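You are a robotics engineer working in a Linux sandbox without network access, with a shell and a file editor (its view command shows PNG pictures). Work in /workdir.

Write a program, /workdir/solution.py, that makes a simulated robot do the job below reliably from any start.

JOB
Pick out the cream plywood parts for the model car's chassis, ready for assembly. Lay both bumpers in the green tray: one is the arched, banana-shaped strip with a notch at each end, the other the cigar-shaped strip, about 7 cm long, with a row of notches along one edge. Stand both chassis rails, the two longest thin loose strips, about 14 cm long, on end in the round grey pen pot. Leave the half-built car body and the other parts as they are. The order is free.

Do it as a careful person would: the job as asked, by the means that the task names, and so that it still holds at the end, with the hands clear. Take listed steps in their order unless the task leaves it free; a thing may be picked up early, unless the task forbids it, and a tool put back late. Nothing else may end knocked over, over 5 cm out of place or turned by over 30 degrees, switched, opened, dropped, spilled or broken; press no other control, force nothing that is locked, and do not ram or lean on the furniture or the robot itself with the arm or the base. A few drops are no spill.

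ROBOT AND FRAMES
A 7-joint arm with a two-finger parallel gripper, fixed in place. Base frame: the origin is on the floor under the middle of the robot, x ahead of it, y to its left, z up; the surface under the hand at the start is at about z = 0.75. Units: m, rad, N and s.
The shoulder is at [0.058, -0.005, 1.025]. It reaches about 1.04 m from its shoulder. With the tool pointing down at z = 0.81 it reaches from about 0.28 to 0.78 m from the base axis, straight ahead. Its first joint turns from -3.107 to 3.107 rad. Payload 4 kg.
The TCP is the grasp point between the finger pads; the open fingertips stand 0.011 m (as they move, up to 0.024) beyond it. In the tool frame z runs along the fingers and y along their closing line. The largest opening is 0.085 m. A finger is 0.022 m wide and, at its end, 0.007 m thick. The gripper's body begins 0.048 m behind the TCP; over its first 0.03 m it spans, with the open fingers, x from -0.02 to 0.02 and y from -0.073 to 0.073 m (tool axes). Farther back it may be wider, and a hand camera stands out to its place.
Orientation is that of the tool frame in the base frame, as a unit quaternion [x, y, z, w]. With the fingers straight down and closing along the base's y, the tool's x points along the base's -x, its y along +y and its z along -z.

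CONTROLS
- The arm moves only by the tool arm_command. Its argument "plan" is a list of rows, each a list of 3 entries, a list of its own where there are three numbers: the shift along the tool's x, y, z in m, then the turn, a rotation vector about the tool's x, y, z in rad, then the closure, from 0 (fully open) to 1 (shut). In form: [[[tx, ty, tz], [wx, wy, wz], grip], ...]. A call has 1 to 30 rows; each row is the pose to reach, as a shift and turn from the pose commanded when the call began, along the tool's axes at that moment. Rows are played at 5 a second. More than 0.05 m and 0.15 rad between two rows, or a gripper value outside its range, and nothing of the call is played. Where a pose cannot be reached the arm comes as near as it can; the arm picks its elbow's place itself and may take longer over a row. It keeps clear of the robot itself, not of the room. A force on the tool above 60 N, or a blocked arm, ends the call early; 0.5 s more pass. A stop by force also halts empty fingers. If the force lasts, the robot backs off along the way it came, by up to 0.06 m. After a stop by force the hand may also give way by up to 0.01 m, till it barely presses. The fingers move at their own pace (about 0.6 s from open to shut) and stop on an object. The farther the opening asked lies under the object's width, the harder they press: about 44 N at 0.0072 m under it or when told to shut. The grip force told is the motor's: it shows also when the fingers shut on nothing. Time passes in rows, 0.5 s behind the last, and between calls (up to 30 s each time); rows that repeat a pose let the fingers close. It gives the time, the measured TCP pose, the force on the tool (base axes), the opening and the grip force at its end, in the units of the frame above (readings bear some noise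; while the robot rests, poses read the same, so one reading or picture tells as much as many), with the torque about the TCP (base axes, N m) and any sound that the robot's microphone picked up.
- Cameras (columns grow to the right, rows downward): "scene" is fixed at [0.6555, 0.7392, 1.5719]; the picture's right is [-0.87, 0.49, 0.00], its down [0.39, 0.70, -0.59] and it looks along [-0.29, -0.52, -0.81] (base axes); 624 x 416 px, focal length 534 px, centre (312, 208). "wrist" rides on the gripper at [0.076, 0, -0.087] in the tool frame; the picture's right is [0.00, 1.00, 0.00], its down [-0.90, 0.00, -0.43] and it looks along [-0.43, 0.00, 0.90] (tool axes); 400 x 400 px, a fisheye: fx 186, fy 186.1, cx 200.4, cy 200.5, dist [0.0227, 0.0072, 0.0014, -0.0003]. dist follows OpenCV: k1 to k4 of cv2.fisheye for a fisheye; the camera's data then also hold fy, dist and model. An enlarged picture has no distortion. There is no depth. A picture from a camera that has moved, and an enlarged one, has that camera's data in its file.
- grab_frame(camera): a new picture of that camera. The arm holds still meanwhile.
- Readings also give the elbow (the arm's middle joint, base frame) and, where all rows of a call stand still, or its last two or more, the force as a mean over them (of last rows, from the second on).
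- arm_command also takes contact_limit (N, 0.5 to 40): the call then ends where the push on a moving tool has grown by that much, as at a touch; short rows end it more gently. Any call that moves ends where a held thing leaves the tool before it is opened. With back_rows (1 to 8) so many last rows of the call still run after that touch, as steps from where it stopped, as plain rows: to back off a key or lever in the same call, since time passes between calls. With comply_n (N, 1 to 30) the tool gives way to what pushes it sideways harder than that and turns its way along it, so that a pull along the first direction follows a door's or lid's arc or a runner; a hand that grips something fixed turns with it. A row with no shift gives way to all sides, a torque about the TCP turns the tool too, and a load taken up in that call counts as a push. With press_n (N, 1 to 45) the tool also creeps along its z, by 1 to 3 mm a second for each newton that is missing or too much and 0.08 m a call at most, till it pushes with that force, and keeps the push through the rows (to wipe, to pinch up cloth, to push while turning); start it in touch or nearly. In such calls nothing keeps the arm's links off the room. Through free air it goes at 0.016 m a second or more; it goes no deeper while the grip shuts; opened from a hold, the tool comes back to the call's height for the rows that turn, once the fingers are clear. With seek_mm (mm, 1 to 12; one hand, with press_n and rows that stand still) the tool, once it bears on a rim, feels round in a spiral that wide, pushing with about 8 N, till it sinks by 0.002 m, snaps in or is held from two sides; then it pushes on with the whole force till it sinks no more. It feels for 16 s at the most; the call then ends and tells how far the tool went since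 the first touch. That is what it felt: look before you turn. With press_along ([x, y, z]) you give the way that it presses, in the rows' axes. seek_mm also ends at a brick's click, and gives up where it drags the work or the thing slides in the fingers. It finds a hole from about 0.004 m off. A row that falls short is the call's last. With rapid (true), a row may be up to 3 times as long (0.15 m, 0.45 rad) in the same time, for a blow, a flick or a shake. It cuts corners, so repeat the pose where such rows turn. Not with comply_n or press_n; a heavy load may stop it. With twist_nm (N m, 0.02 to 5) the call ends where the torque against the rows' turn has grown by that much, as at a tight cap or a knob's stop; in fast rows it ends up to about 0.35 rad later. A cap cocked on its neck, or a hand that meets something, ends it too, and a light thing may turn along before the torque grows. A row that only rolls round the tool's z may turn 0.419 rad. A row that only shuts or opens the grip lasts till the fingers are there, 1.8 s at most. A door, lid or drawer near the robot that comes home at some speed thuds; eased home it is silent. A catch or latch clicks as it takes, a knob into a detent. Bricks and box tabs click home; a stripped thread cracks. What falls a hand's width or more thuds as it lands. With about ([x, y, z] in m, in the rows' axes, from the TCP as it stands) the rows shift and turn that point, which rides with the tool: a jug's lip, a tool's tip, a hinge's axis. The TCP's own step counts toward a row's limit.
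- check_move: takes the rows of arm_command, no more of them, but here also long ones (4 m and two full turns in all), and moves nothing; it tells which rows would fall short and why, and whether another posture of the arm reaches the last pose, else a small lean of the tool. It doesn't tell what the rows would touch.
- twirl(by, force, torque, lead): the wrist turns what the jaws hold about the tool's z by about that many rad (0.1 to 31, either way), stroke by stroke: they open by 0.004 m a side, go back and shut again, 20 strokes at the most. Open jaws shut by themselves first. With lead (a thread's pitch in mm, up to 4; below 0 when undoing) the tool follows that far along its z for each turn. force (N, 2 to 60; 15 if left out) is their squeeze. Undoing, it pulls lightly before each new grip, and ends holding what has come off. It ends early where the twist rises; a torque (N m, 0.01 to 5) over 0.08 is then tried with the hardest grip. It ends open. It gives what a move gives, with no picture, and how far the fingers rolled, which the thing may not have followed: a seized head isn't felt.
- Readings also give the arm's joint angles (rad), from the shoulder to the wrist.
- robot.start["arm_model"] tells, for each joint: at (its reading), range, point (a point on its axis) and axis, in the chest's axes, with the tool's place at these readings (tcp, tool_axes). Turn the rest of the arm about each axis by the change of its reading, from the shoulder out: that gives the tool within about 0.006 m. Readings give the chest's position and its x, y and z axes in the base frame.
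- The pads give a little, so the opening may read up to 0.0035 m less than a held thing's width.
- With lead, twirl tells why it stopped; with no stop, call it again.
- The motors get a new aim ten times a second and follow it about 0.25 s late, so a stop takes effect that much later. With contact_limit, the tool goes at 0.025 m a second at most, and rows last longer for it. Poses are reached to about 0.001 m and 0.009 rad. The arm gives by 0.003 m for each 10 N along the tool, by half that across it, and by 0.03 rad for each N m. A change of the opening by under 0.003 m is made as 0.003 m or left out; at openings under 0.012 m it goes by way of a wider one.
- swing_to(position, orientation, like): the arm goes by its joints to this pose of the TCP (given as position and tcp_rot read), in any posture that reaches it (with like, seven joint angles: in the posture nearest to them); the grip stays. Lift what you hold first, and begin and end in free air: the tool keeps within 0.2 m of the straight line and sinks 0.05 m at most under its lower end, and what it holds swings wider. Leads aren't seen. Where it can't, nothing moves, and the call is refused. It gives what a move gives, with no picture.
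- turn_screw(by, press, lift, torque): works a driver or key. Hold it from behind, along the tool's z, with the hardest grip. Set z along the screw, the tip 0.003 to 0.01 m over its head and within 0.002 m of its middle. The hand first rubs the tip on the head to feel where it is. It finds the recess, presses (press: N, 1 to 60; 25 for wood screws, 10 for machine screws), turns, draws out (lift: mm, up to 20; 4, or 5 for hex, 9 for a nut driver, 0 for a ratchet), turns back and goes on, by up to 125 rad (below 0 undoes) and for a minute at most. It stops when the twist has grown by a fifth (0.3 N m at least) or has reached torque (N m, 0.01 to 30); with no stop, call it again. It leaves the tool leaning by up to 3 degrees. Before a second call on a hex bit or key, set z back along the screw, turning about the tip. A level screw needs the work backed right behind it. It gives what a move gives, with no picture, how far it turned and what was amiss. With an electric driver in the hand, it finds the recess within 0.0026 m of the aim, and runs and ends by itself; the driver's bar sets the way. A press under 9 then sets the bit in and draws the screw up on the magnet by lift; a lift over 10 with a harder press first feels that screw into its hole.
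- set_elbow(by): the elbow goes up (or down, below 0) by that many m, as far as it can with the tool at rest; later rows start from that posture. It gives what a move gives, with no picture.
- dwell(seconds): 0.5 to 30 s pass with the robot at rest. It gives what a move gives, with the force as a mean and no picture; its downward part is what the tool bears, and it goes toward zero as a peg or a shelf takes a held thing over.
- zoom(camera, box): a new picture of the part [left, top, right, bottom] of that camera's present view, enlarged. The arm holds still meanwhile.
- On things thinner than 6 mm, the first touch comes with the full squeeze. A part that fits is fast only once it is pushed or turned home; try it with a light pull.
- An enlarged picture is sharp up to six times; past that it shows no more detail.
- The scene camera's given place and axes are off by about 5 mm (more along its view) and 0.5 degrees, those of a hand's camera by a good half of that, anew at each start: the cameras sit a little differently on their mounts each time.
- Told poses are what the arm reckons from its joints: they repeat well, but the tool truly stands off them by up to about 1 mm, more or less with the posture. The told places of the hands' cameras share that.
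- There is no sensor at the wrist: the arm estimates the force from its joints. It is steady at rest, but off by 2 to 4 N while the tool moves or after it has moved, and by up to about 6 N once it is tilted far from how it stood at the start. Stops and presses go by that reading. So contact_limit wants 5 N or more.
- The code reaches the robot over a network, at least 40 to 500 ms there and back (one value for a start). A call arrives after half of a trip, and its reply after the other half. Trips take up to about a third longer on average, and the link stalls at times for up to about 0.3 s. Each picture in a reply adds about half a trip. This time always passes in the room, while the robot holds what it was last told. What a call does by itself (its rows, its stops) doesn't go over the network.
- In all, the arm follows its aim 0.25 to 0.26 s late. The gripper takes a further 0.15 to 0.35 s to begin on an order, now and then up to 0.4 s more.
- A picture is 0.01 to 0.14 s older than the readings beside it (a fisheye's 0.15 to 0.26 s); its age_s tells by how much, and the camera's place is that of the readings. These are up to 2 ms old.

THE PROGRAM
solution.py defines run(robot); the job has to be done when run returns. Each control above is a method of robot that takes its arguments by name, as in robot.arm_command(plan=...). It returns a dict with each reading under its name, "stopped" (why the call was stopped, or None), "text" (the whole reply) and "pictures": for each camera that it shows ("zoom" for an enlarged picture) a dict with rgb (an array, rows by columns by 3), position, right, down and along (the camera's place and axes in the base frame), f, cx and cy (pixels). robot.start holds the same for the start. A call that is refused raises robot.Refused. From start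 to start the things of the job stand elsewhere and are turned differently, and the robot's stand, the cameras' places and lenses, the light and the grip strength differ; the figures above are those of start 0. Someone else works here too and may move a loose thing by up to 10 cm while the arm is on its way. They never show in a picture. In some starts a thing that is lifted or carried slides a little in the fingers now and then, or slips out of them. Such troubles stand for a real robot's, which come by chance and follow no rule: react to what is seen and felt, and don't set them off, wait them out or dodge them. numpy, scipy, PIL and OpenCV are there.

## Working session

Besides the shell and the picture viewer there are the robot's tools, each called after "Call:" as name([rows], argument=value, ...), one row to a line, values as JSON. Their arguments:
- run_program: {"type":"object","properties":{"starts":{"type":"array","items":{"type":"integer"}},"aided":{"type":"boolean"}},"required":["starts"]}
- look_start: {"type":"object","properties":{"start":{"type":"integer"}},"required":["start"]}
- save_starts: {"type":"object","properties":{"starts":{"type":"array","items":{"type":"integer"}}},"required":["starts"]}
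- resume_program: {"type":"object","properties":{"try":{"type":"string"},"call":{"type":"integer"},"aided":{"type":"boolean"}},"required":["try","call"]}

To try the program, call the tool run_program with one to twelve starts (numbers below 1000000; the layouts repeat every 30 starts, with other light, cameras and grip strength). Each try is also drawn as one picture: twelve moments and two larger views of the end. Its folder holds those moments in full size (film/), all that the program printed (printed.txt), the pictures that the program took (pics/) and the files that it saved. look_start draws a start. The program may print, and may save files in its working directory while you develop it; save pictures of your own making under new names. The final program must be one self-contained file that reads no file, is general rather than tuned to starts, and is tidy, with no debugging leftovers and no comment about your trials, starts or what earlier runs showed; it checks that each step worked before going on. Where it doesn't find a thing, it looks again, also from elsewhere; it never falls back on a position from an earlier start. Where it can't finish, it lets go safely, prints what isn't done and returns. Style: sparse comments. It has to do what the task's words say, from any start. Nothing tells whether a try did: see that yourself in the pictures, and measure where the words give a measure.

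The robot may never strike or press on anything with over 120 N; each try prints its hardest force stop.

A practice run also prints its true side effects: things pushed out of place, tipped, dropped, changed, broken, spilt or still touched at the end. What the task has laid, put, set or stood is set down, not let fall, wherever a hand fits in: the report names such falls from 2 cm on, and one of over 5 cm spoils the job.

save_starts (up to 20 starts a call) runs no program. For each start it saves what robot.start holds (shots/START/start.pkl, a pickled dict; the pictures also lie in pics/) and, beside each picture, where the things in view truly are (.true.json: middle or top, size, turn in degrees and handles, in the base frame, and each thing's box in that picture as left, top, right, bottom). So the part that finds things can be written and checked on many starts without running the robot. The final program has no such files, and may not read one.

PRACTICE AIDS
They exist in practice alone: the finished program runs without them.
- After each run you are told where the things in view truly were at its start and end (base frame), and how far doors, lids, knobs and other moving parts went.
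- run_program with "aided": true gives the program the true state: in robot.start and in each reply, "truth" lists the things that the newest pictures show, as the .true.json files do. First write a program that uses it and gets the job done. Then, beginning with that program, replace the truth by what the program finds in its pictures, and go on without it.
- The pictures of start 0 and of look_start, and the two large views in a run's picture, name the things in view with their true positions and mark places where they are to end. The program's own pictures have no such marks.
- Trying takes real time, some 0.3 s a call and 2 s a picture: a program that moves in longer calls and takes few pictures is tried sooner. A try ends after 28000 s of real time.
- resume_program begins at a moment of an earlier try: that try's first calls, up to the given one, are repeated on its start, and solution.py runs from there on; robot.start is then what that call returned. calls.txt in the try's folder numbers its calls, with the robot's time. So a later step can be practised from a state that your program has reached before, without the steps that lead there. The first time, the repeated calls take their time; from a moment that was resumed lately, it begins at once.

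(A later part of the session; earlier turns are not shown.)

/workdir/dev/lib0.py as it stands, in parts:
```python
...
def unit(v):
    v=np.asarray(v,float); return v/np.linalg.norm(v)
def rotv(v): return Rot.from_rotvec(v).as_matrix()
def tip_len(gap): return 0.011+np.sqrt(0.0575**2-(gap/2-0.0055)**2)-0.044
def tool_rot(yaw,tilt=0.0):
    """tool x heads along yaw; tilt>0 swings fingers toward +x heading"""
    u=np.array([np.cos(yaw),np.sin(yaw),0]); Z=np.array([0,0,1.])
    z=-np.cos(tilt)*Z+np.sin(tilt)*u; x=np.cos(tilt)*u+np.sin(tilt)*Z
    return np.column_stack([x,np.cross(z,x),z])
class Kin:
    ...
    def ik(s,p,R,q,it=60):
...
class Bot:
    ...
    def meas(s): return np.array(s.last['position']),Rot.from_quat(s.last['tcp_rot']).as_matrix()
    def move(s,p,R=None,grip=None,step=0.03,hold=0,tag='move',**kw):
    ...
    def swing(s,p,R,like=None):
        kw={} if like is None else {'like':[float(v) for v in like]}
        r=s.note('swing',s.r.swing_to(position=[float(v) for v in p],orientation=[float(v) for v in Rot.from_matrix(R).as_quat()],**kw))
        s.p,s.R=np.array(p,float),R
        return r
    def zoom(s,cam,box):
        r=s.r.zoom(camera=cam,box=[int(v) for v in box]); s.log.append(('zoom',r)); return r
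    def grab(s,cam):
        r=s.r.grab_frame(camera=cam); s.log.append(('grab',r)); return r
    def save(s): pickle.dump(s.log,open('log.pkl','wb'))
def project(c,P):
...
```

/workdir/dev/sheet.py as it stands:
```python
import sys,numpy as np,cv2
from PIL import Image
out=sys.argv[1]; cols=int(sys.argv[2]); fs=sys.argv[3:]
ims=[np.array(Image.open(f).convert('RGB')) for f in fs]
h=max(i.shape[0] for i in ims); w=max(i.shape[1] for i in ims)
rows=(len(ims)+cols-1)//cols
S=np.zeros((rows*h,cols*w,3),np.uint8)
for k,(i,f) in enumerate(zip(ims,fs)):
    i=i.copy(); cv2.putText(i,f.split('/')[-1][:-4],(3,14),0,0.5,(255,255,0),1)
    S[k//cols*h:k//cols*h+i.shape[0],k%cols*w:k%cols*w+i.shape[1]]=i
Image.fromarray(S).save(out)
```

View /workdir/dev/s.png

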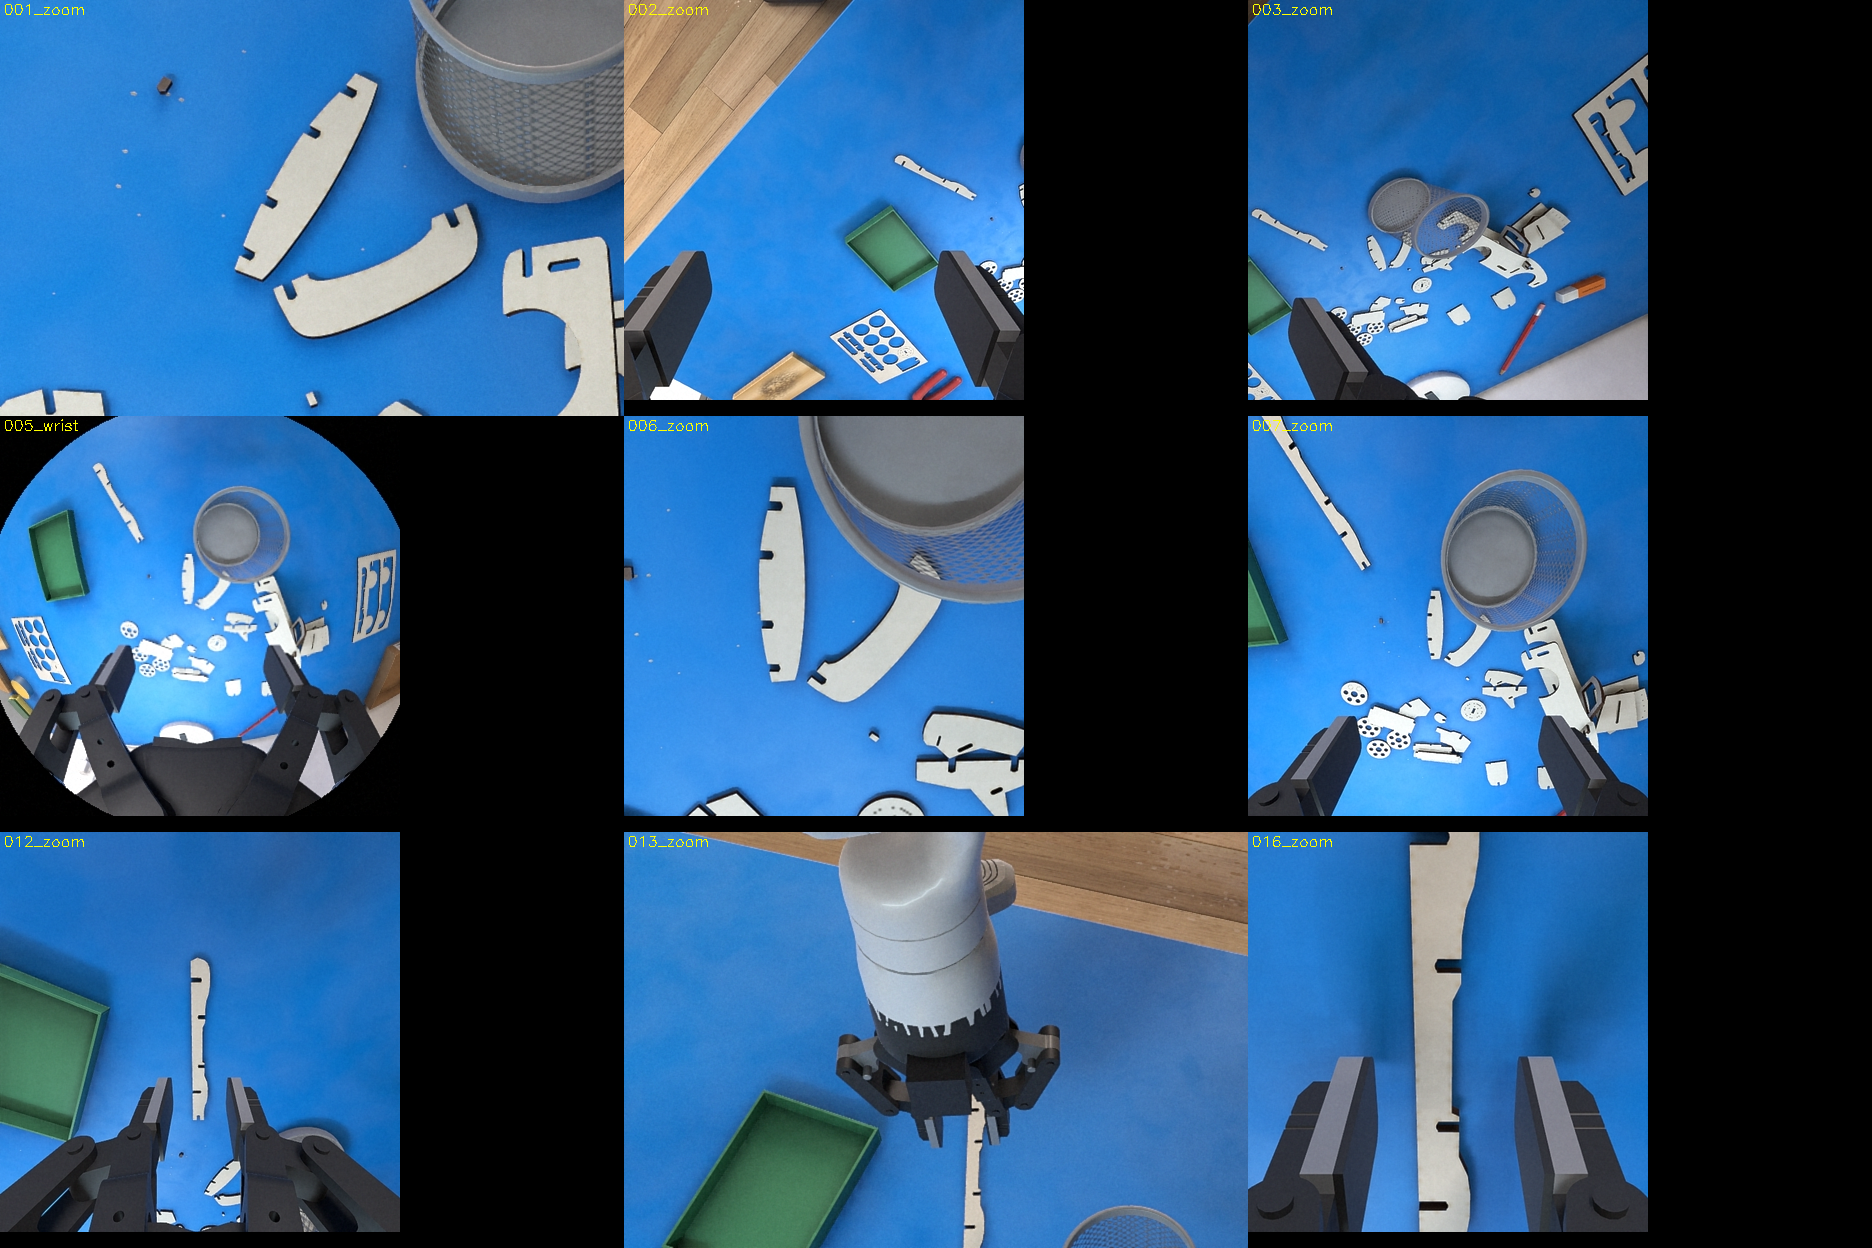

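```bash
cd /workdir; cat > dev/e2.py <<'E'
def run(robot):
    b=Bot(robot)
    T=[t for t in robot.start['truth'] if 'centre' in t]
    get=lambda n:[t for t in T if t['name']==n]
    def go(p,R):
        best=None
        for q7 in (-2,0,2):
          for q5 in (-1,0,1):
            q,e=b.kin.ik(np.array(p),R,[np.arctan2(p[1],p[0]),0.5,0,1.5,q5,1,q7])
            c=e*1000+abs(q[2])+abs(q[4])*0.5+max(0,abs(q[6])-2.5)
            if best is None or c<best[0]: best=c,q,e
        print('ik',best)
        return b.swing(p,R,best[1])
    def zoomat(cam,P,h,asp=1):
        c=robot.start['pictures'][cam]
        if cam=='wrist':
            p,R=b.meas(); p0=np.array(robot.start['position']); R0=Rot.from_quat(robot.start['tcp_rot']).as_matrix()
            P=R0@(R.T@(P-p))+p0
        uv=project(c,P); H,W=c['rgb'].shape[:2]
        uv=np.clip(uv,[h*asp,h],[W-h*asp,H-h])
        return b.zoom(cam,[uv[0]-h*asp,uv[1]-h,uv[0]+h*asp,uv[1]+h])
    try:
        sc=robot.start['pictures']['scene']
        p=np.array([0.52,0.35,0.98]); y=unit(sc['position']-p); z=unit(sc['down']-y*(y@sc['down'])); R=np.column_stack([np.cross(y,z),y,z])
        go(p,R); zoomat('scene',p-0.12*z,150,1.5)
        go(p,R@rotv([0,0,np.pi/2])); zoomat('scene',p-0.12*z,150,1.5)
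        b.move(b.p,grip=1-0.025/0.085); zoomat('scene',p-0.12*z,150,1.5)
        for n,k in (('rear bumper',0),('front bumper',0),('chassis rail',1),('chassis rail',0)):
            t=get(n)[k]; c=np.array(t['centre'])
            yaw=np.radians(35); R=tool_rot(yaw,np.radians(10)); cam=c+[0,0,0.27]
            go(cam-R@[0.076,0,-0.087],R)
            zoomat('wrist',c,32 if 'bump' in n else 54)
        rail=get('chassis rail')[0]; c=np.array(rail['centre']); yaw=np.radians(rail['yaw']); u=np.array([np.cos(yaw),np.sin(yaw),0])
        a=np.radians(30); R=tool_rot(yaw,a); g=c-0.055*u; g[2]=0.75
        corner=np.array([-0.011,0,tip_len(0.028)])
        p=g-R@corner
        go(p+[0,0,0.2],R)
        b.move(p+[0,0,0.03],grip=1-0.028/0.085)
        zoomat('wrist',c,90)
        b.move(p+[0,0,0.004])
        r=b.move(p-[0,0,0.005],step=0.001,contact_limit=5)
        print('touch',b.p-p)
        b.move(b.p+[0,0,0.0005],hold=1)
        b.move(b.p,grip=1)
        b.zoom('wrist',[140,150,260,270]); zoomat('scene',g,40,1.5)
        b.move(b.p+[0,0,0.03],step=0.01)
        zoomat('wrist',c+[0,0,0.03],90); zoomat('scene',c+[0,0,0.03],50,1.5)
        b.move(b.p+[0,0,0.22])
        pot=np.array(get('pen pot')[0]['centre'])
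        R2=tool_rot(np.radians(110+180),-np.radians(50))
        d=R2@(R.T@u); print('rail dir',d)
        tip=np.array([pot[0],pot[1],0.88]); p2=tip-d*0.123-R2@corner
        go(p2,R2)
        b.grab('wrist'); b.grab('scene'); zoomat('wrist',tip-[0,0,0.03],80); zoomat('scene',tip,100,1.5)
        b.move(p2-[0,0,0.11])
        b.grab('wrist'); zoomat('scene',pot+[0,0,0.04],80,1.5)
        r=b.move(p2-[0,0,0.14],step=0.0015,contact_limit=5)
        print('touch',b.p-p2+[0,0,0.88])
        b.grab('wrist'); zoomat('scene',pot+[0,0,0.04],80,1.5)
        b.move(b.p,grip=0.6)
        b.move(b.p-0.06*R2[:,2])
        b.grab('wrist'); zoomat('scene',pot+[0,0,0.04],80,1.5)
        b.move(b.p+[0,0,0.1])
    finally: b.save()
E
cat dev/lib0.py dev/e2.py > solution.py
```

```text
(no output)
```

Call:
run_program(starts=[0], aided=true)

```text
start 0: the program ran to its end; ended at 78 s after 43 calls; force stops 0; side effects: none; picture: runs/004_start0/film.png
truly, at the start (base frame, m): front bumper middle [0.577, 0.403, 0.751], turned 33.0 degrees; parts tray top [0.658, 0.207, 0.751], turned 40.0 degrees; rear bumper middle [0.571, 0.444, 0.751], turned -4.0 degrees; chassis rail middle [0.535, 0.259, 0.751], turned 64.0 degrees; pen pot middle [0.497, 0.411, 0.799], turned -54.0 degrees; chassis rail middle [0.177, 0.374, 0.751], turned -85.0 degrees; parts tray middle [0.658, 0.207, 0.758], turned 40.0 degrees
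truly, at the end (base frame, m): front bumper middle [0.577, 0.403, 0.751], turned 33.0 degrees; parts tray top [0.658, 0.207, 0.751], turned 40.0 degrees; rear bumper middle [0.571, 0.444, 0.751], turned -4.0 degrees; chassis rail middle [0.49, 0.433, 0.818], turned -70.0 degrees; pen pot middle [0.497, 0.411, 0.799], turned -54.0 degrees; chassis rail middle [0.177, 0.374, 0.751], turned -85.0 degrees; wood chip middle [0.604, 0.355, 0.751], turned -57.0 degrees; side panel middle [0.562, 0.549, 0.807], turned 63.0 degrees; dashboard middle [0.583, 0.5, 0.751], turned -64.0 degrees; windscreen frame middle [0.542, 0.568, 0.789], turned 153.0 degrees; console rib middle [0.601, 0.516, 0.751], turned -54.0 degrees; knock-out middle [0.688, 0.371, 0.751], turned 51.0 degrees; bulkhead middle [0.572, 0.57, 0.78], turned 153.0 degrees; knock-out middle [0.691, 0.362, 0.751], turned 51.0 degrees; hub disc middle [0.636, 0.497, 0.751], turned 15.0 degrees; seat side middle [0.684, 0.435, 0.751], turned -23.0 degrees
5 0.0 q [0.206, 0.316, 0.044, 1.871, -0.667, 0.747, 1.4] []
move t 48.2 stop None p [0.5099, 0.2073, 0.8055] F [1.3, 0.5, 0.1] gap 0.0283 0.0 q [-0.058, 0.688, -0.325, 2.047, -1.082, 0.246, 1.986] []
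move t 49.4 stop None p [0.5098, 0.2073, 0.7807] F [2.2, 0.1, -0.5] gap 0.0283 0.2 q [-0.124, 0.771, -0.422, 2.054, -1.201, 0.147, 2.149] []
move t 51.7 stop stopped in row 8: the force on the tool changed by as much as was asked; the commanded pose now lies on the row's line, as far along as the tool got p [0.5096, 0.2072, 0.7759] F [0.5, -0.4, 0.2] gap 0.0283 0.0 q [-0.145, 0.792, -0.456, 2.054, -1.208, 0.119, 2.168] []
touch [-0.00023405 -0.00020216 -0.00027053]
move t 52.7 stop None p [0.5098, 0.2074, 0.7759] F [0.8, -0.2, -0.2] gap 0.0283 0.0 q [-0.145, 0.792, -0.456, 2.054, -1.208, 0.119, 2.168] []
move t 54.0 stop None p [0.51, 0.2074, 0.7767] F [1.6, -1.0, 0.8] gap 0.0129 44.7 q [-0.147, 0.792, -0.456, 2.054, -1.208, 0.119, 2.168] []
move t 55.8 stop None p [0.5099, 0.2073, 0.8064] F [1.5, 1.1, -1.7] gap 0.0129 43.8 q [-0.04, 0.681, -0.3, 2.047, -1.115, 0.262, 2.014] []
move t 58.4 stop None p [0.5095, 0.2083, 1.0268] F [1.4, -0.3, -1.9] gap 0.0129 43.4 q [0.215, 0.25, 0.049, 1.775, -0.574, 0.876, 1.267] []
rail dir [ 0.05939117 -0.16317591 -0.98480775]
ik (np.float64(0.48052766610621644), array([ 0.32455771,  0.69712874, -0.02473954,  1.33800804, -0.91007808,
        1.27684082, -1.20619535]), np.float64(7.490877694712937e-07))
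swing t 67.4 stop None p [0.499, 0.4074, 1.0085] F [1.7, 0.3, -1.2] gap 0.0129 44.0 q [0.328, 0.702, -0.021, 1.326, -0.906, 1.285, -1.211] []
move t 69.7 stop None p [0.4985, 0.4076, 0.8982] F [1.4, -1.0, -0.8] gap 0.0129 43.9 q [0.305, 0.848, -0.059, 1.447, -0.97, 1.112, -0.99] []
move t 73.3 stop stopped in row 13: the force on the tool changed by as much as was asked; the commanded pose now lies on the row's line, as far along as the tool got p [0.4986, 0.4074, 0.883] F [2.4, 1.4, -0.1] gap 0.0129 43.6 q [0.304, 0.873, -0.063, 1.452, -0.977, 1.093, -0.965] []
touch [2.33255850e-04 1.55098690e-04 7.54952908e-01]
move t 74.9 stop None p [0.4986, 0.4074, 0.883] F [2.3, 1.3, -0.9] gap 0.0336 0.0 q [0.304, 0.873, -0.063, 1.452, -0.977, 1.093, -0.965] []
move t 76.0 stop None p [0.5137, 0.3635, 0.9224] F [1.4, 1.0, -0.7] gap 0.0336 0.1 q [0.232, 0.812, -0.038, 1.424, -0.925, 1.206, -0.997] []
move t 77.8 stop None p [0.5139, 0.3637, 1.0213] F [2.2, 0.8, -0.6] gap 0.0336 0.0 q [0.243, 0.688, -0.024, 1.311, -0.878, 1.358, -1.19] []
```

```bash
cd /workdir/runs/004_start0/pics; ls *.png | tr '\n' ' '; f=($(ls *.png | tail -n +3)); python3 ../../../dev/sheet.py ../../../dev/s.png 3 ${f[@]:0:9};  python3 ../../../dev/sheet.py ../../../dev/s2.png 3 ${f[@]:9:15}; head -20 ../printed.txt | cut -c1-200
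```

```text
000_scene.png 000_wrist.png 003_zoom.png 006_zoom.png 008_zoom.png 011_zoom.png 013_zoom.png 016_zoom.png 018_zoom.png 022_zoom.png 028_zoom.png 029_zoom.png 031_zoom.png 032_zoom.png 037_wrist.png 038_scene.png 039_zoom.png 040_zoom.png 042_wrist.png 043_zoom.png 046_wrist.png 047_zoom.png 050_wrist.png 051_zoom.png ik (np.float64(0.9617188150846261), array([ 0.36396254,  0.42314777,  0.00847256,  2.08494435, -1.87932032,
        0.59983546, -2.22780705]), np.float64(1.358609433666863e-05))
swing t 14.6 stop None p [0.5198, 0.3498, 0.9801] F [0.9, 0.9, 0.4] gap 0.0851 0.0 q [0.333, 0.426, -0.031, 2.086, -1.887, 0.59, -2.204] []
ik (np.float64(0.7845057169788263), array([ 0.45696177,  0.42254199,  0.13176467,  2.0863617 ,  1.27262876,
       -0.64903867, -0.68704983]), np.float64(1.6426667011202498e-05))
swing t 24.7 stop None p [0.52, 0.3501, 0.9801] F [2.0, 0.0, -1.8] gap 0.0851 0.1 q [0.419, 0.422, 0.079, 2.087, 1.257, -0.627, -0.667] []
move t 26.4 stop None p [0.5201, 0.3501, 0.9804] F [1.8, 0.1, -1.7] gap 0.0255 0.0 q [0.419, 0.422, 0.079, 2.087, 1.257, -0.627, -0.668] []
ik (np.float64(0.02726035590520932), array([ 0.74532616,  0.70463196,  0.02306628,  1.2516509 ,  0.0067051 ,
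        1.01212321, -0.12166682]), np.float64(8.415271812950954e-07))
swing t 32.1 stop None p [0.5216, 0.4102, 0.9219] F [3.0, -0.3, -1.1] gap 0.0255 0.1 q [0.735, 0.705, -0.003, 1.251, 0.031, 1.011, -0.143] []
ik (np.float64(0.0873870183282419), array([ 0.67193572,  0.65508359,  0.00437574,  1.34699269,  0.00916359,
        0.96523945, -0.06281829]), np.float64(7.842948649447362e-05))
swing t 33.4 stop None p [0.5274, 0.3688, 0.9224] F [2.0, 0.6, -2.0] gap 0.0255 0.2 q [0.663, 0.653, -0.016, 1.351, 0.026, 0.96, -0.08] []
ik (np.float64(0.16618419055515535), array([ 1.43891094,  0.18584007, -0.05695298,  2.12287368,  0.21789587,
        0.73362151, -1.03871726]), np.float64(2.832820993858908e-07))
swing t 37.3 stop None p [0.1278, 0.3394, 0.9218] F [2.1, 1.5, 0.2] gap 0.0255 0.1 q [1.396, 0.188, -0.105, 2.122, 0.229, 0.733, -1.049] []
ik (np.float64(0.11966205483162781), array([ 0.41985429,  0.42318813, -0.06345716,  1.76539629,  0.00387517,
        0.7807242 ,  0.1324845 ]), np.float64(5.4267316370955665e-05))
swing t 41.7 stop None p [0.486, 0.2243, 0.9218] F [1.0, 0.5, -1.1] gap 0.0255 0.0 q [0.417, 0.424, -0.07, 1.766, 0.009, 0.78, 0.127] []
ik (np.float64(0.38052982195251706), array([ 0.20983593,  0.31453153,  0.04797857,  1.8688357 , -0.66382117,
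```

View /workdir/dev/s.png

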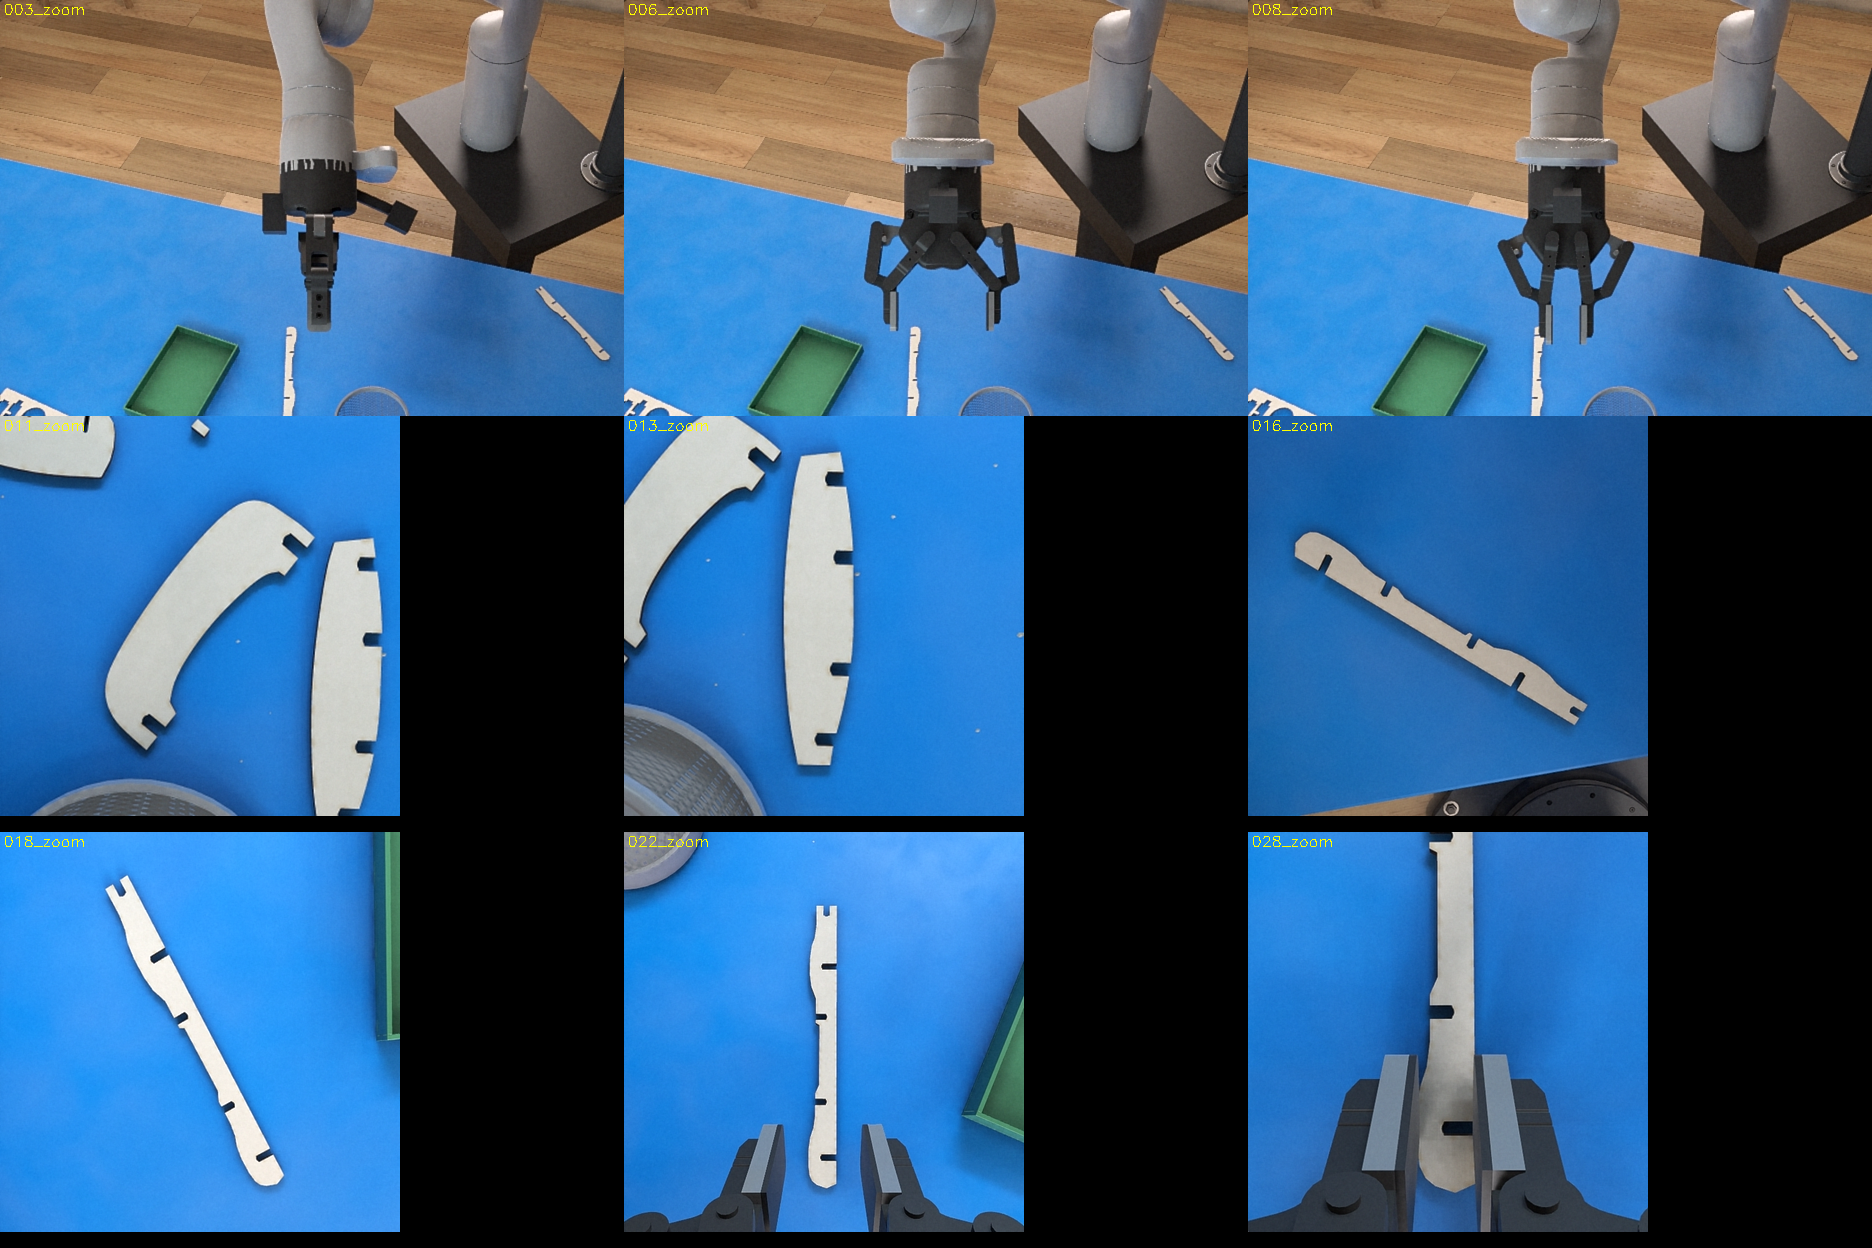

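View /workdir/dev/s2.png

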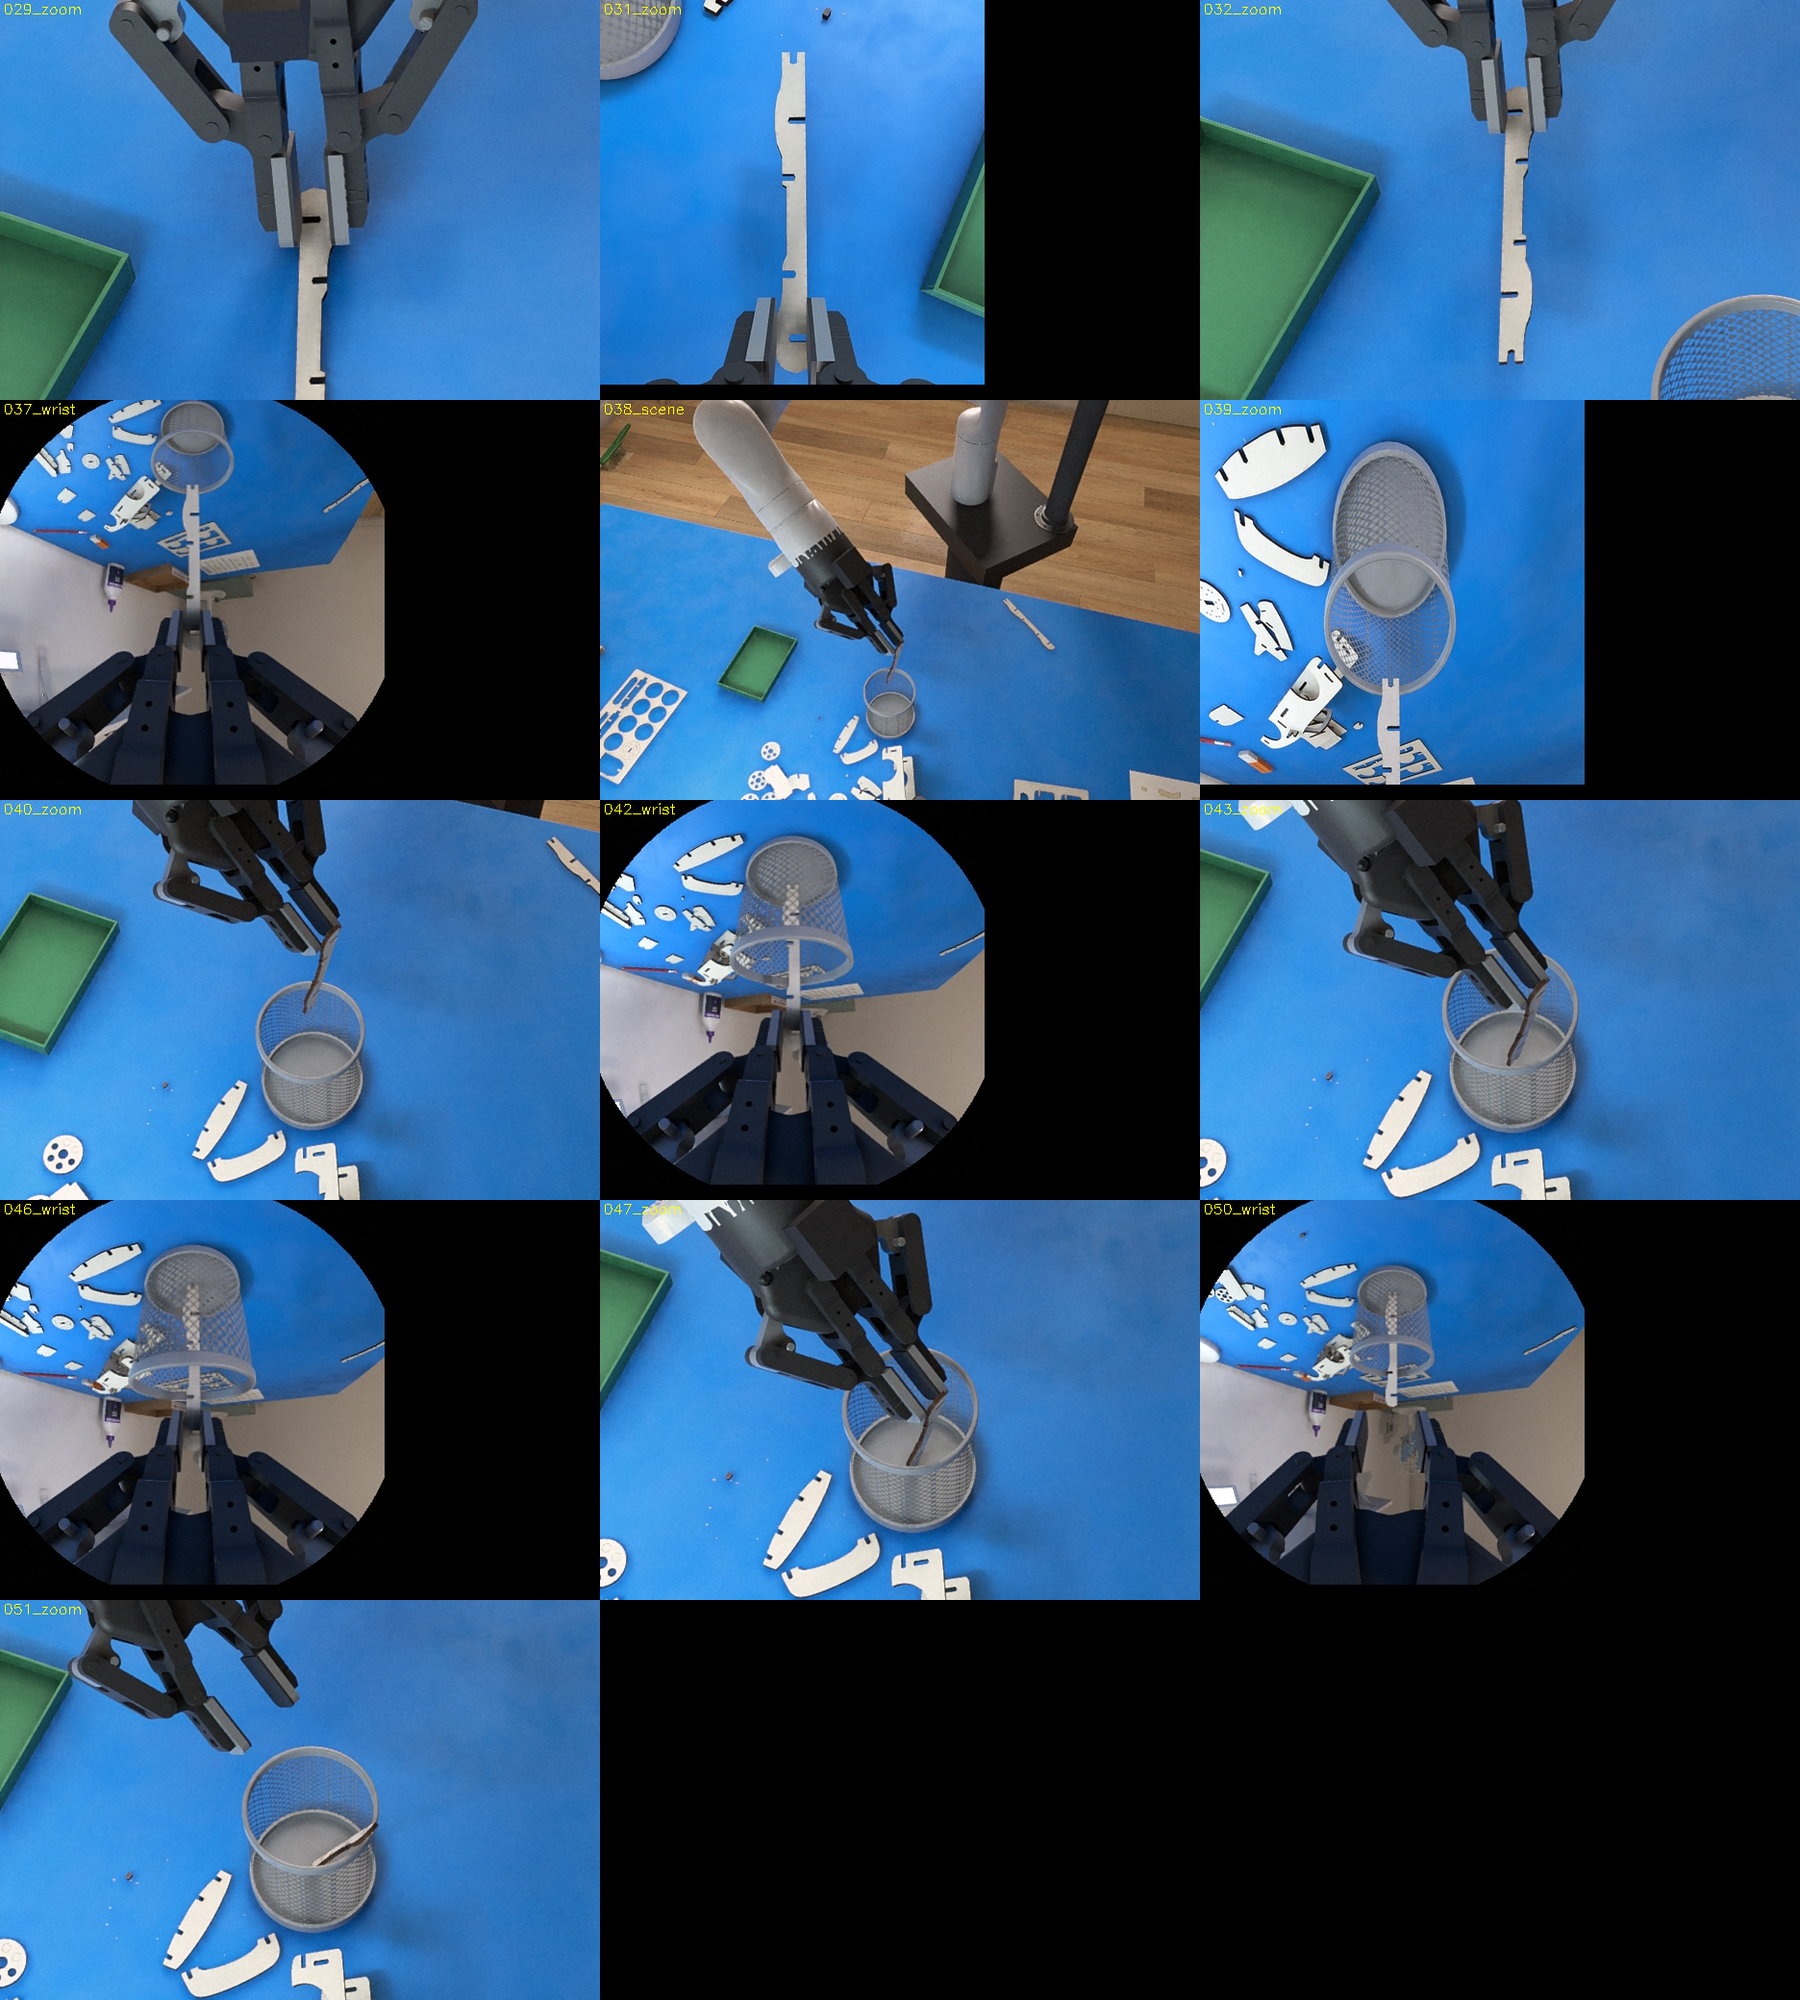

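```bash
cd /workdir; cat > dev/geo.py <<'E'
import sys; sys.path.insert(0,'dev')
from lib0 import *
from PIL import Image
log=pickle.load(open('runs/004_start0/log.pkl','rb'))
Z=[];last=None
for tag,r in log:
    if 'position' in r: last=r
    if tag=='zoom': Z.append((r['pictures']['zoom'],last))
out=[]
for k,ax in ((0,0),(1,1),(2,1)):
    c,l=Z[k]; p=np.array(l['position']); R=Rot.from_quat(l['tcp_rot']).as_matrix()
    a,z=np.meshgrid(np.arange(-120,120,0.5)/1000,np.arange(-330,40,0.5)/1000)
    P=p+a[...,None]*R[:,ax]+z[...,None]*R[:,2]
    uv=project(c,P).astype(np.float32); im=cv2.remap(c['rgb'],uv[...,0],uv[...,1],cv2.INTER_CUBIC)
    im=(255*(im/255.)**0.6).astype(np.uint8)
    for v in range(-120,120,20): cv2.line(im,((v+120)*2,0),((v+120)*2,740),(255,255,0) if v else (255,0,0),1); cv2.putText(im,str(v),((v+120)*2,735),0,0.35,(0,0,0),1)
    for v in range(-320,40,20): cv2.line(im,(0,(v+330)*2),(480,(v+330)*2),(255,255,0) if v else (255,0,0),1); cv2.putText(im,str(v),(0,(v+330)*2),0,0.35,(0,0,0),1)
    out.append(im)
A=np.hstack(out)
out=[];polys={}
for k,name,cen,yaw in ((3,'rear',(0.571,0.444),-4),(4,'front',(0.577,0.403),33),(5,'rail1',(0.177,0.374),-85),(6,'rail0',(0.535,0.259),64)):
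    c,l=Z[k]; res=0.0001
    a,b=np.meshgrid(np.arange(-720,720)*res,np.arange(-160,160)*res); y=np.radians(yaw)
    P=np.stack([cen[0]+a*np.cos(y)-b*np.sin(y),cen[1]+a*np.sin(y)+b*np.cos(y),0*a+0.753],-1)
    uv=project(c,P).astype(np.float32); im=cv2.remap(c['rgb'],uv[...,0],uv[...,1],cv2.INTER_CUBIC)
    red=cv2.GaussianBlur(im[...,0].astype(np.float32),(0,0),1); m=(red>0.58*red[160-10,720]).astype(np.uint8) if name!='rear' else (red>0.58*np.percentile(red,95)).astype(np.uint8)
    m=(red>0.58*np.percentile(red,95)).astype(np.uint8)
    cs=cv2.findContours(m,cv2.RETR_EXTERNAL,cv2.CHAIN_APPROX_NONE)[0]; cc=max(cs,key=lambda q:cv2.contourArea(q)*(cv2.pointPolygonTest(q,(720,160),True)>-50))
    rect=cv2.minAreaRect(cc); print(name,rect,cv2.contourArea(cc)/100)
    ap=cv2.approxPolyDP(cc,2.5,True)[:,0]; cv2.polylines(im,[ap],True,(255,0,0),1)
    polys[name]=(cc[:,0]-[720,160])*0.1
    print(np.round((ap-[720,160])*0.1,1).tolist())
    out.append(im)
pickle.dump(polys,open('dev/polys.pkl','wb'))
Image.fromarray(np.vstack([A]+out)).save('dev/s.png')
E
python3 dev/geo.py
```

```text
rear ((739.7020263671875, 179.28756713867188), (215.6354522705078, 647.0198364257812), 89.87731170654297) 1002.91
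[[34.2, -8.8], [31.4, -8.7], [31.4, -3.9], [30.0, -3.2], [28.2, -3.9], [27.9, -8.9], [23.2, -8.8], [22.9, -7.1], [21.8, -6.1], [17.9, -4.3], [10.6, -2.9], [2.2, -2.2], [-6.4, -2.5], [-13.0, -3.7], [-17.5, -5.8], [-19.0, -8.8], [-22.8, -8.8], [-23.0, -3.9], [-24.0, -3.2], [-25.0, -3.1], [-26.4, -4.0], [-26.4, -8.5], [-30.4, -8.6], [-30.0, -0.4], [-29.2, 3.0], [-26.8, 6.9], [-24.2, 9.0], [-20.5, 10.5], [-12.6, 11.8], [-1.0, 12.6], [10.1, 12.6], [19.9, 11.9], [27.8, 10.2], [29.9, 9.1], [31.7, 7.4], [32.7, 5.7], [33.5, 3.0], [34.3, -4.6]]
front ((754.43017578125, 159.8641357421875), (731.1239624023438, 169.46176147460938), 1.3971809148788452) 964.54
[[-33.0, -3.8], [-33.1, 2.7], [-33.0, 3.9], [-24.4, 6.0], [-17.6, 7.0], [-2.6, 8.3], [6.2, 8.5], [25.1, 7.5], [32.7, 6.6], [38.6, 5.3], [39.1, 4.2], [40.1, -3.7], [36.0, -4.8], [35.8, -1.2], [33.8, -0.5], [32.5, -1.4], [32.5, -5.5], [18.5, -7.7], [18.3, -3.8], [16.4, -3.1], [15.1, -3.9], [15.1, -7.4], [14.8, -8.0], [-1.1, -8.6], [-7.7, -8.2], [-7.8, -3.9], [-9.4, -3.1], [-11.1, -4.0], [-11.2, -7.9], [-17.6, -7.0], [-24.8, -5.4], [-25.0, -0.7], [-26.4, 0.1], [-28.3, -0.7], [-28.5, -4.6]]
rail1 ((707.1165771484375, 182.7789306640625), (134.7393035888672, 1406.130859375), 89.81607055664062) 1408.465
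[[69.0, -3.5], [68.6, -4.6], [39.1, -4.5], [38.8, -4.2], [38.8, 2.2], [37.5, 3.2], [36.6, 3.2], [35.6, 2.5], [35.5, -4.3], [35.2, -4.5], [-55.4, -4.2], [-55.7, -4.0], [-55.7, 2.7], [-57.0, 3.5], [-58.0, 3.4], [-59.0, 2.5], [-58.9, -3.5], [-59.2, -4.2], [-68.5, -4.2], [-69.8, -3.8], [-71.6, 0.8], [-70.2, 4.9], [-68.2, 7.3], [-65.7, 8.5], [-61.2, 9.1], [-53.3, 9.1], [-48.1, 8.4], [-43.0, 6.7], [-37.8, 6.0], [-32.6, 6.0], [-32.3, 5.6], [-32.3, 1.2], [-30.9, 0.3], [-30.3, 0.3], [-29.0, 1.2], [-29.0, 5.7], [-28.6, 6.0], [-26.3, 5.9], [-22.9, 4.3], [-20.9, 4.0], [7.1, 4.0], [8.3, 5.7], [9.6, 5.8], [9.9, 0.9], [11.8, 0.2], [13.1, 1.1], [13.1, 5.2], [13.4, 5.8], [20.8, 5.8], [26.9, 8.1], [30.6, 8.6], [41.5, 8.8], [47.7, 8.0], [52.1, 6.5], [56.0, 5.9], [68.5, 5.6], [69.0, 4.6], [68.9, 2.5], [68.5, 2.2], [64.2, 2.2], [63.5, 1.3], [63.4, 0.0], [64.2, -1.1], [68.8, -1.2]]
rail0 ((743.63623046875, 151.94924926757812), (134.7330780029297, 1391.16796875), 89.81398010253906) 1402.18
[[71.9, -7.7], [43.3, -7.6], [43.1, -0.9], [41.8, 0.1], [39.9, -0.6], [39.9, -7.2], [39.5, -7.6], [-50.8, -7.3], [-51.3, -6.9], [-51.3, -0.3], [-52.5, 0.4], [-53.7, 0.2], [-54.5, -0.4], [-54.7, -7.2], [-64.1, -7.3], [-65.3, -7.0], [-67.2, -2.3], [-65.8, 1.8], [-64.0, 4.1], [-61.1, 5.5], [-56.9, 6.1], [-49.5, 6.1], [-43.2, 5.2], [-38.6, 3.6], [-32.8, 2.9], [-28.0, 2.9], [-27.8, -1.9], [-26.6, -2.7], [-25.7, -2.7], [-24.6, -1.9], [-24.6, 2.5], [-24.1, 2.9], [-22.4, 2.9], [-17.9, 1.0], [11.6, 0.9], [12.9, 2.7], [13.8, 2.8], [14.2, 2.5], [14.3, 1.4], [14.2, -1.9], [15.5, -2.9], [16.9, -2.6], [17.5, -2.0], [17.4, 1.8], [17.7, 2.7], [24.9, 2.7], [31.1, 5.0], [36.5, 5.7], [45.9, 5.7], [51.8, 5.0], [56.7, 3.3], [61.1, 2.7], [71.9, 2.5], [71.9, -0.9], [68.6, -0.9], [67.6, -2.3], [68.4, -4.2], [71.9, -4.2]]
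```

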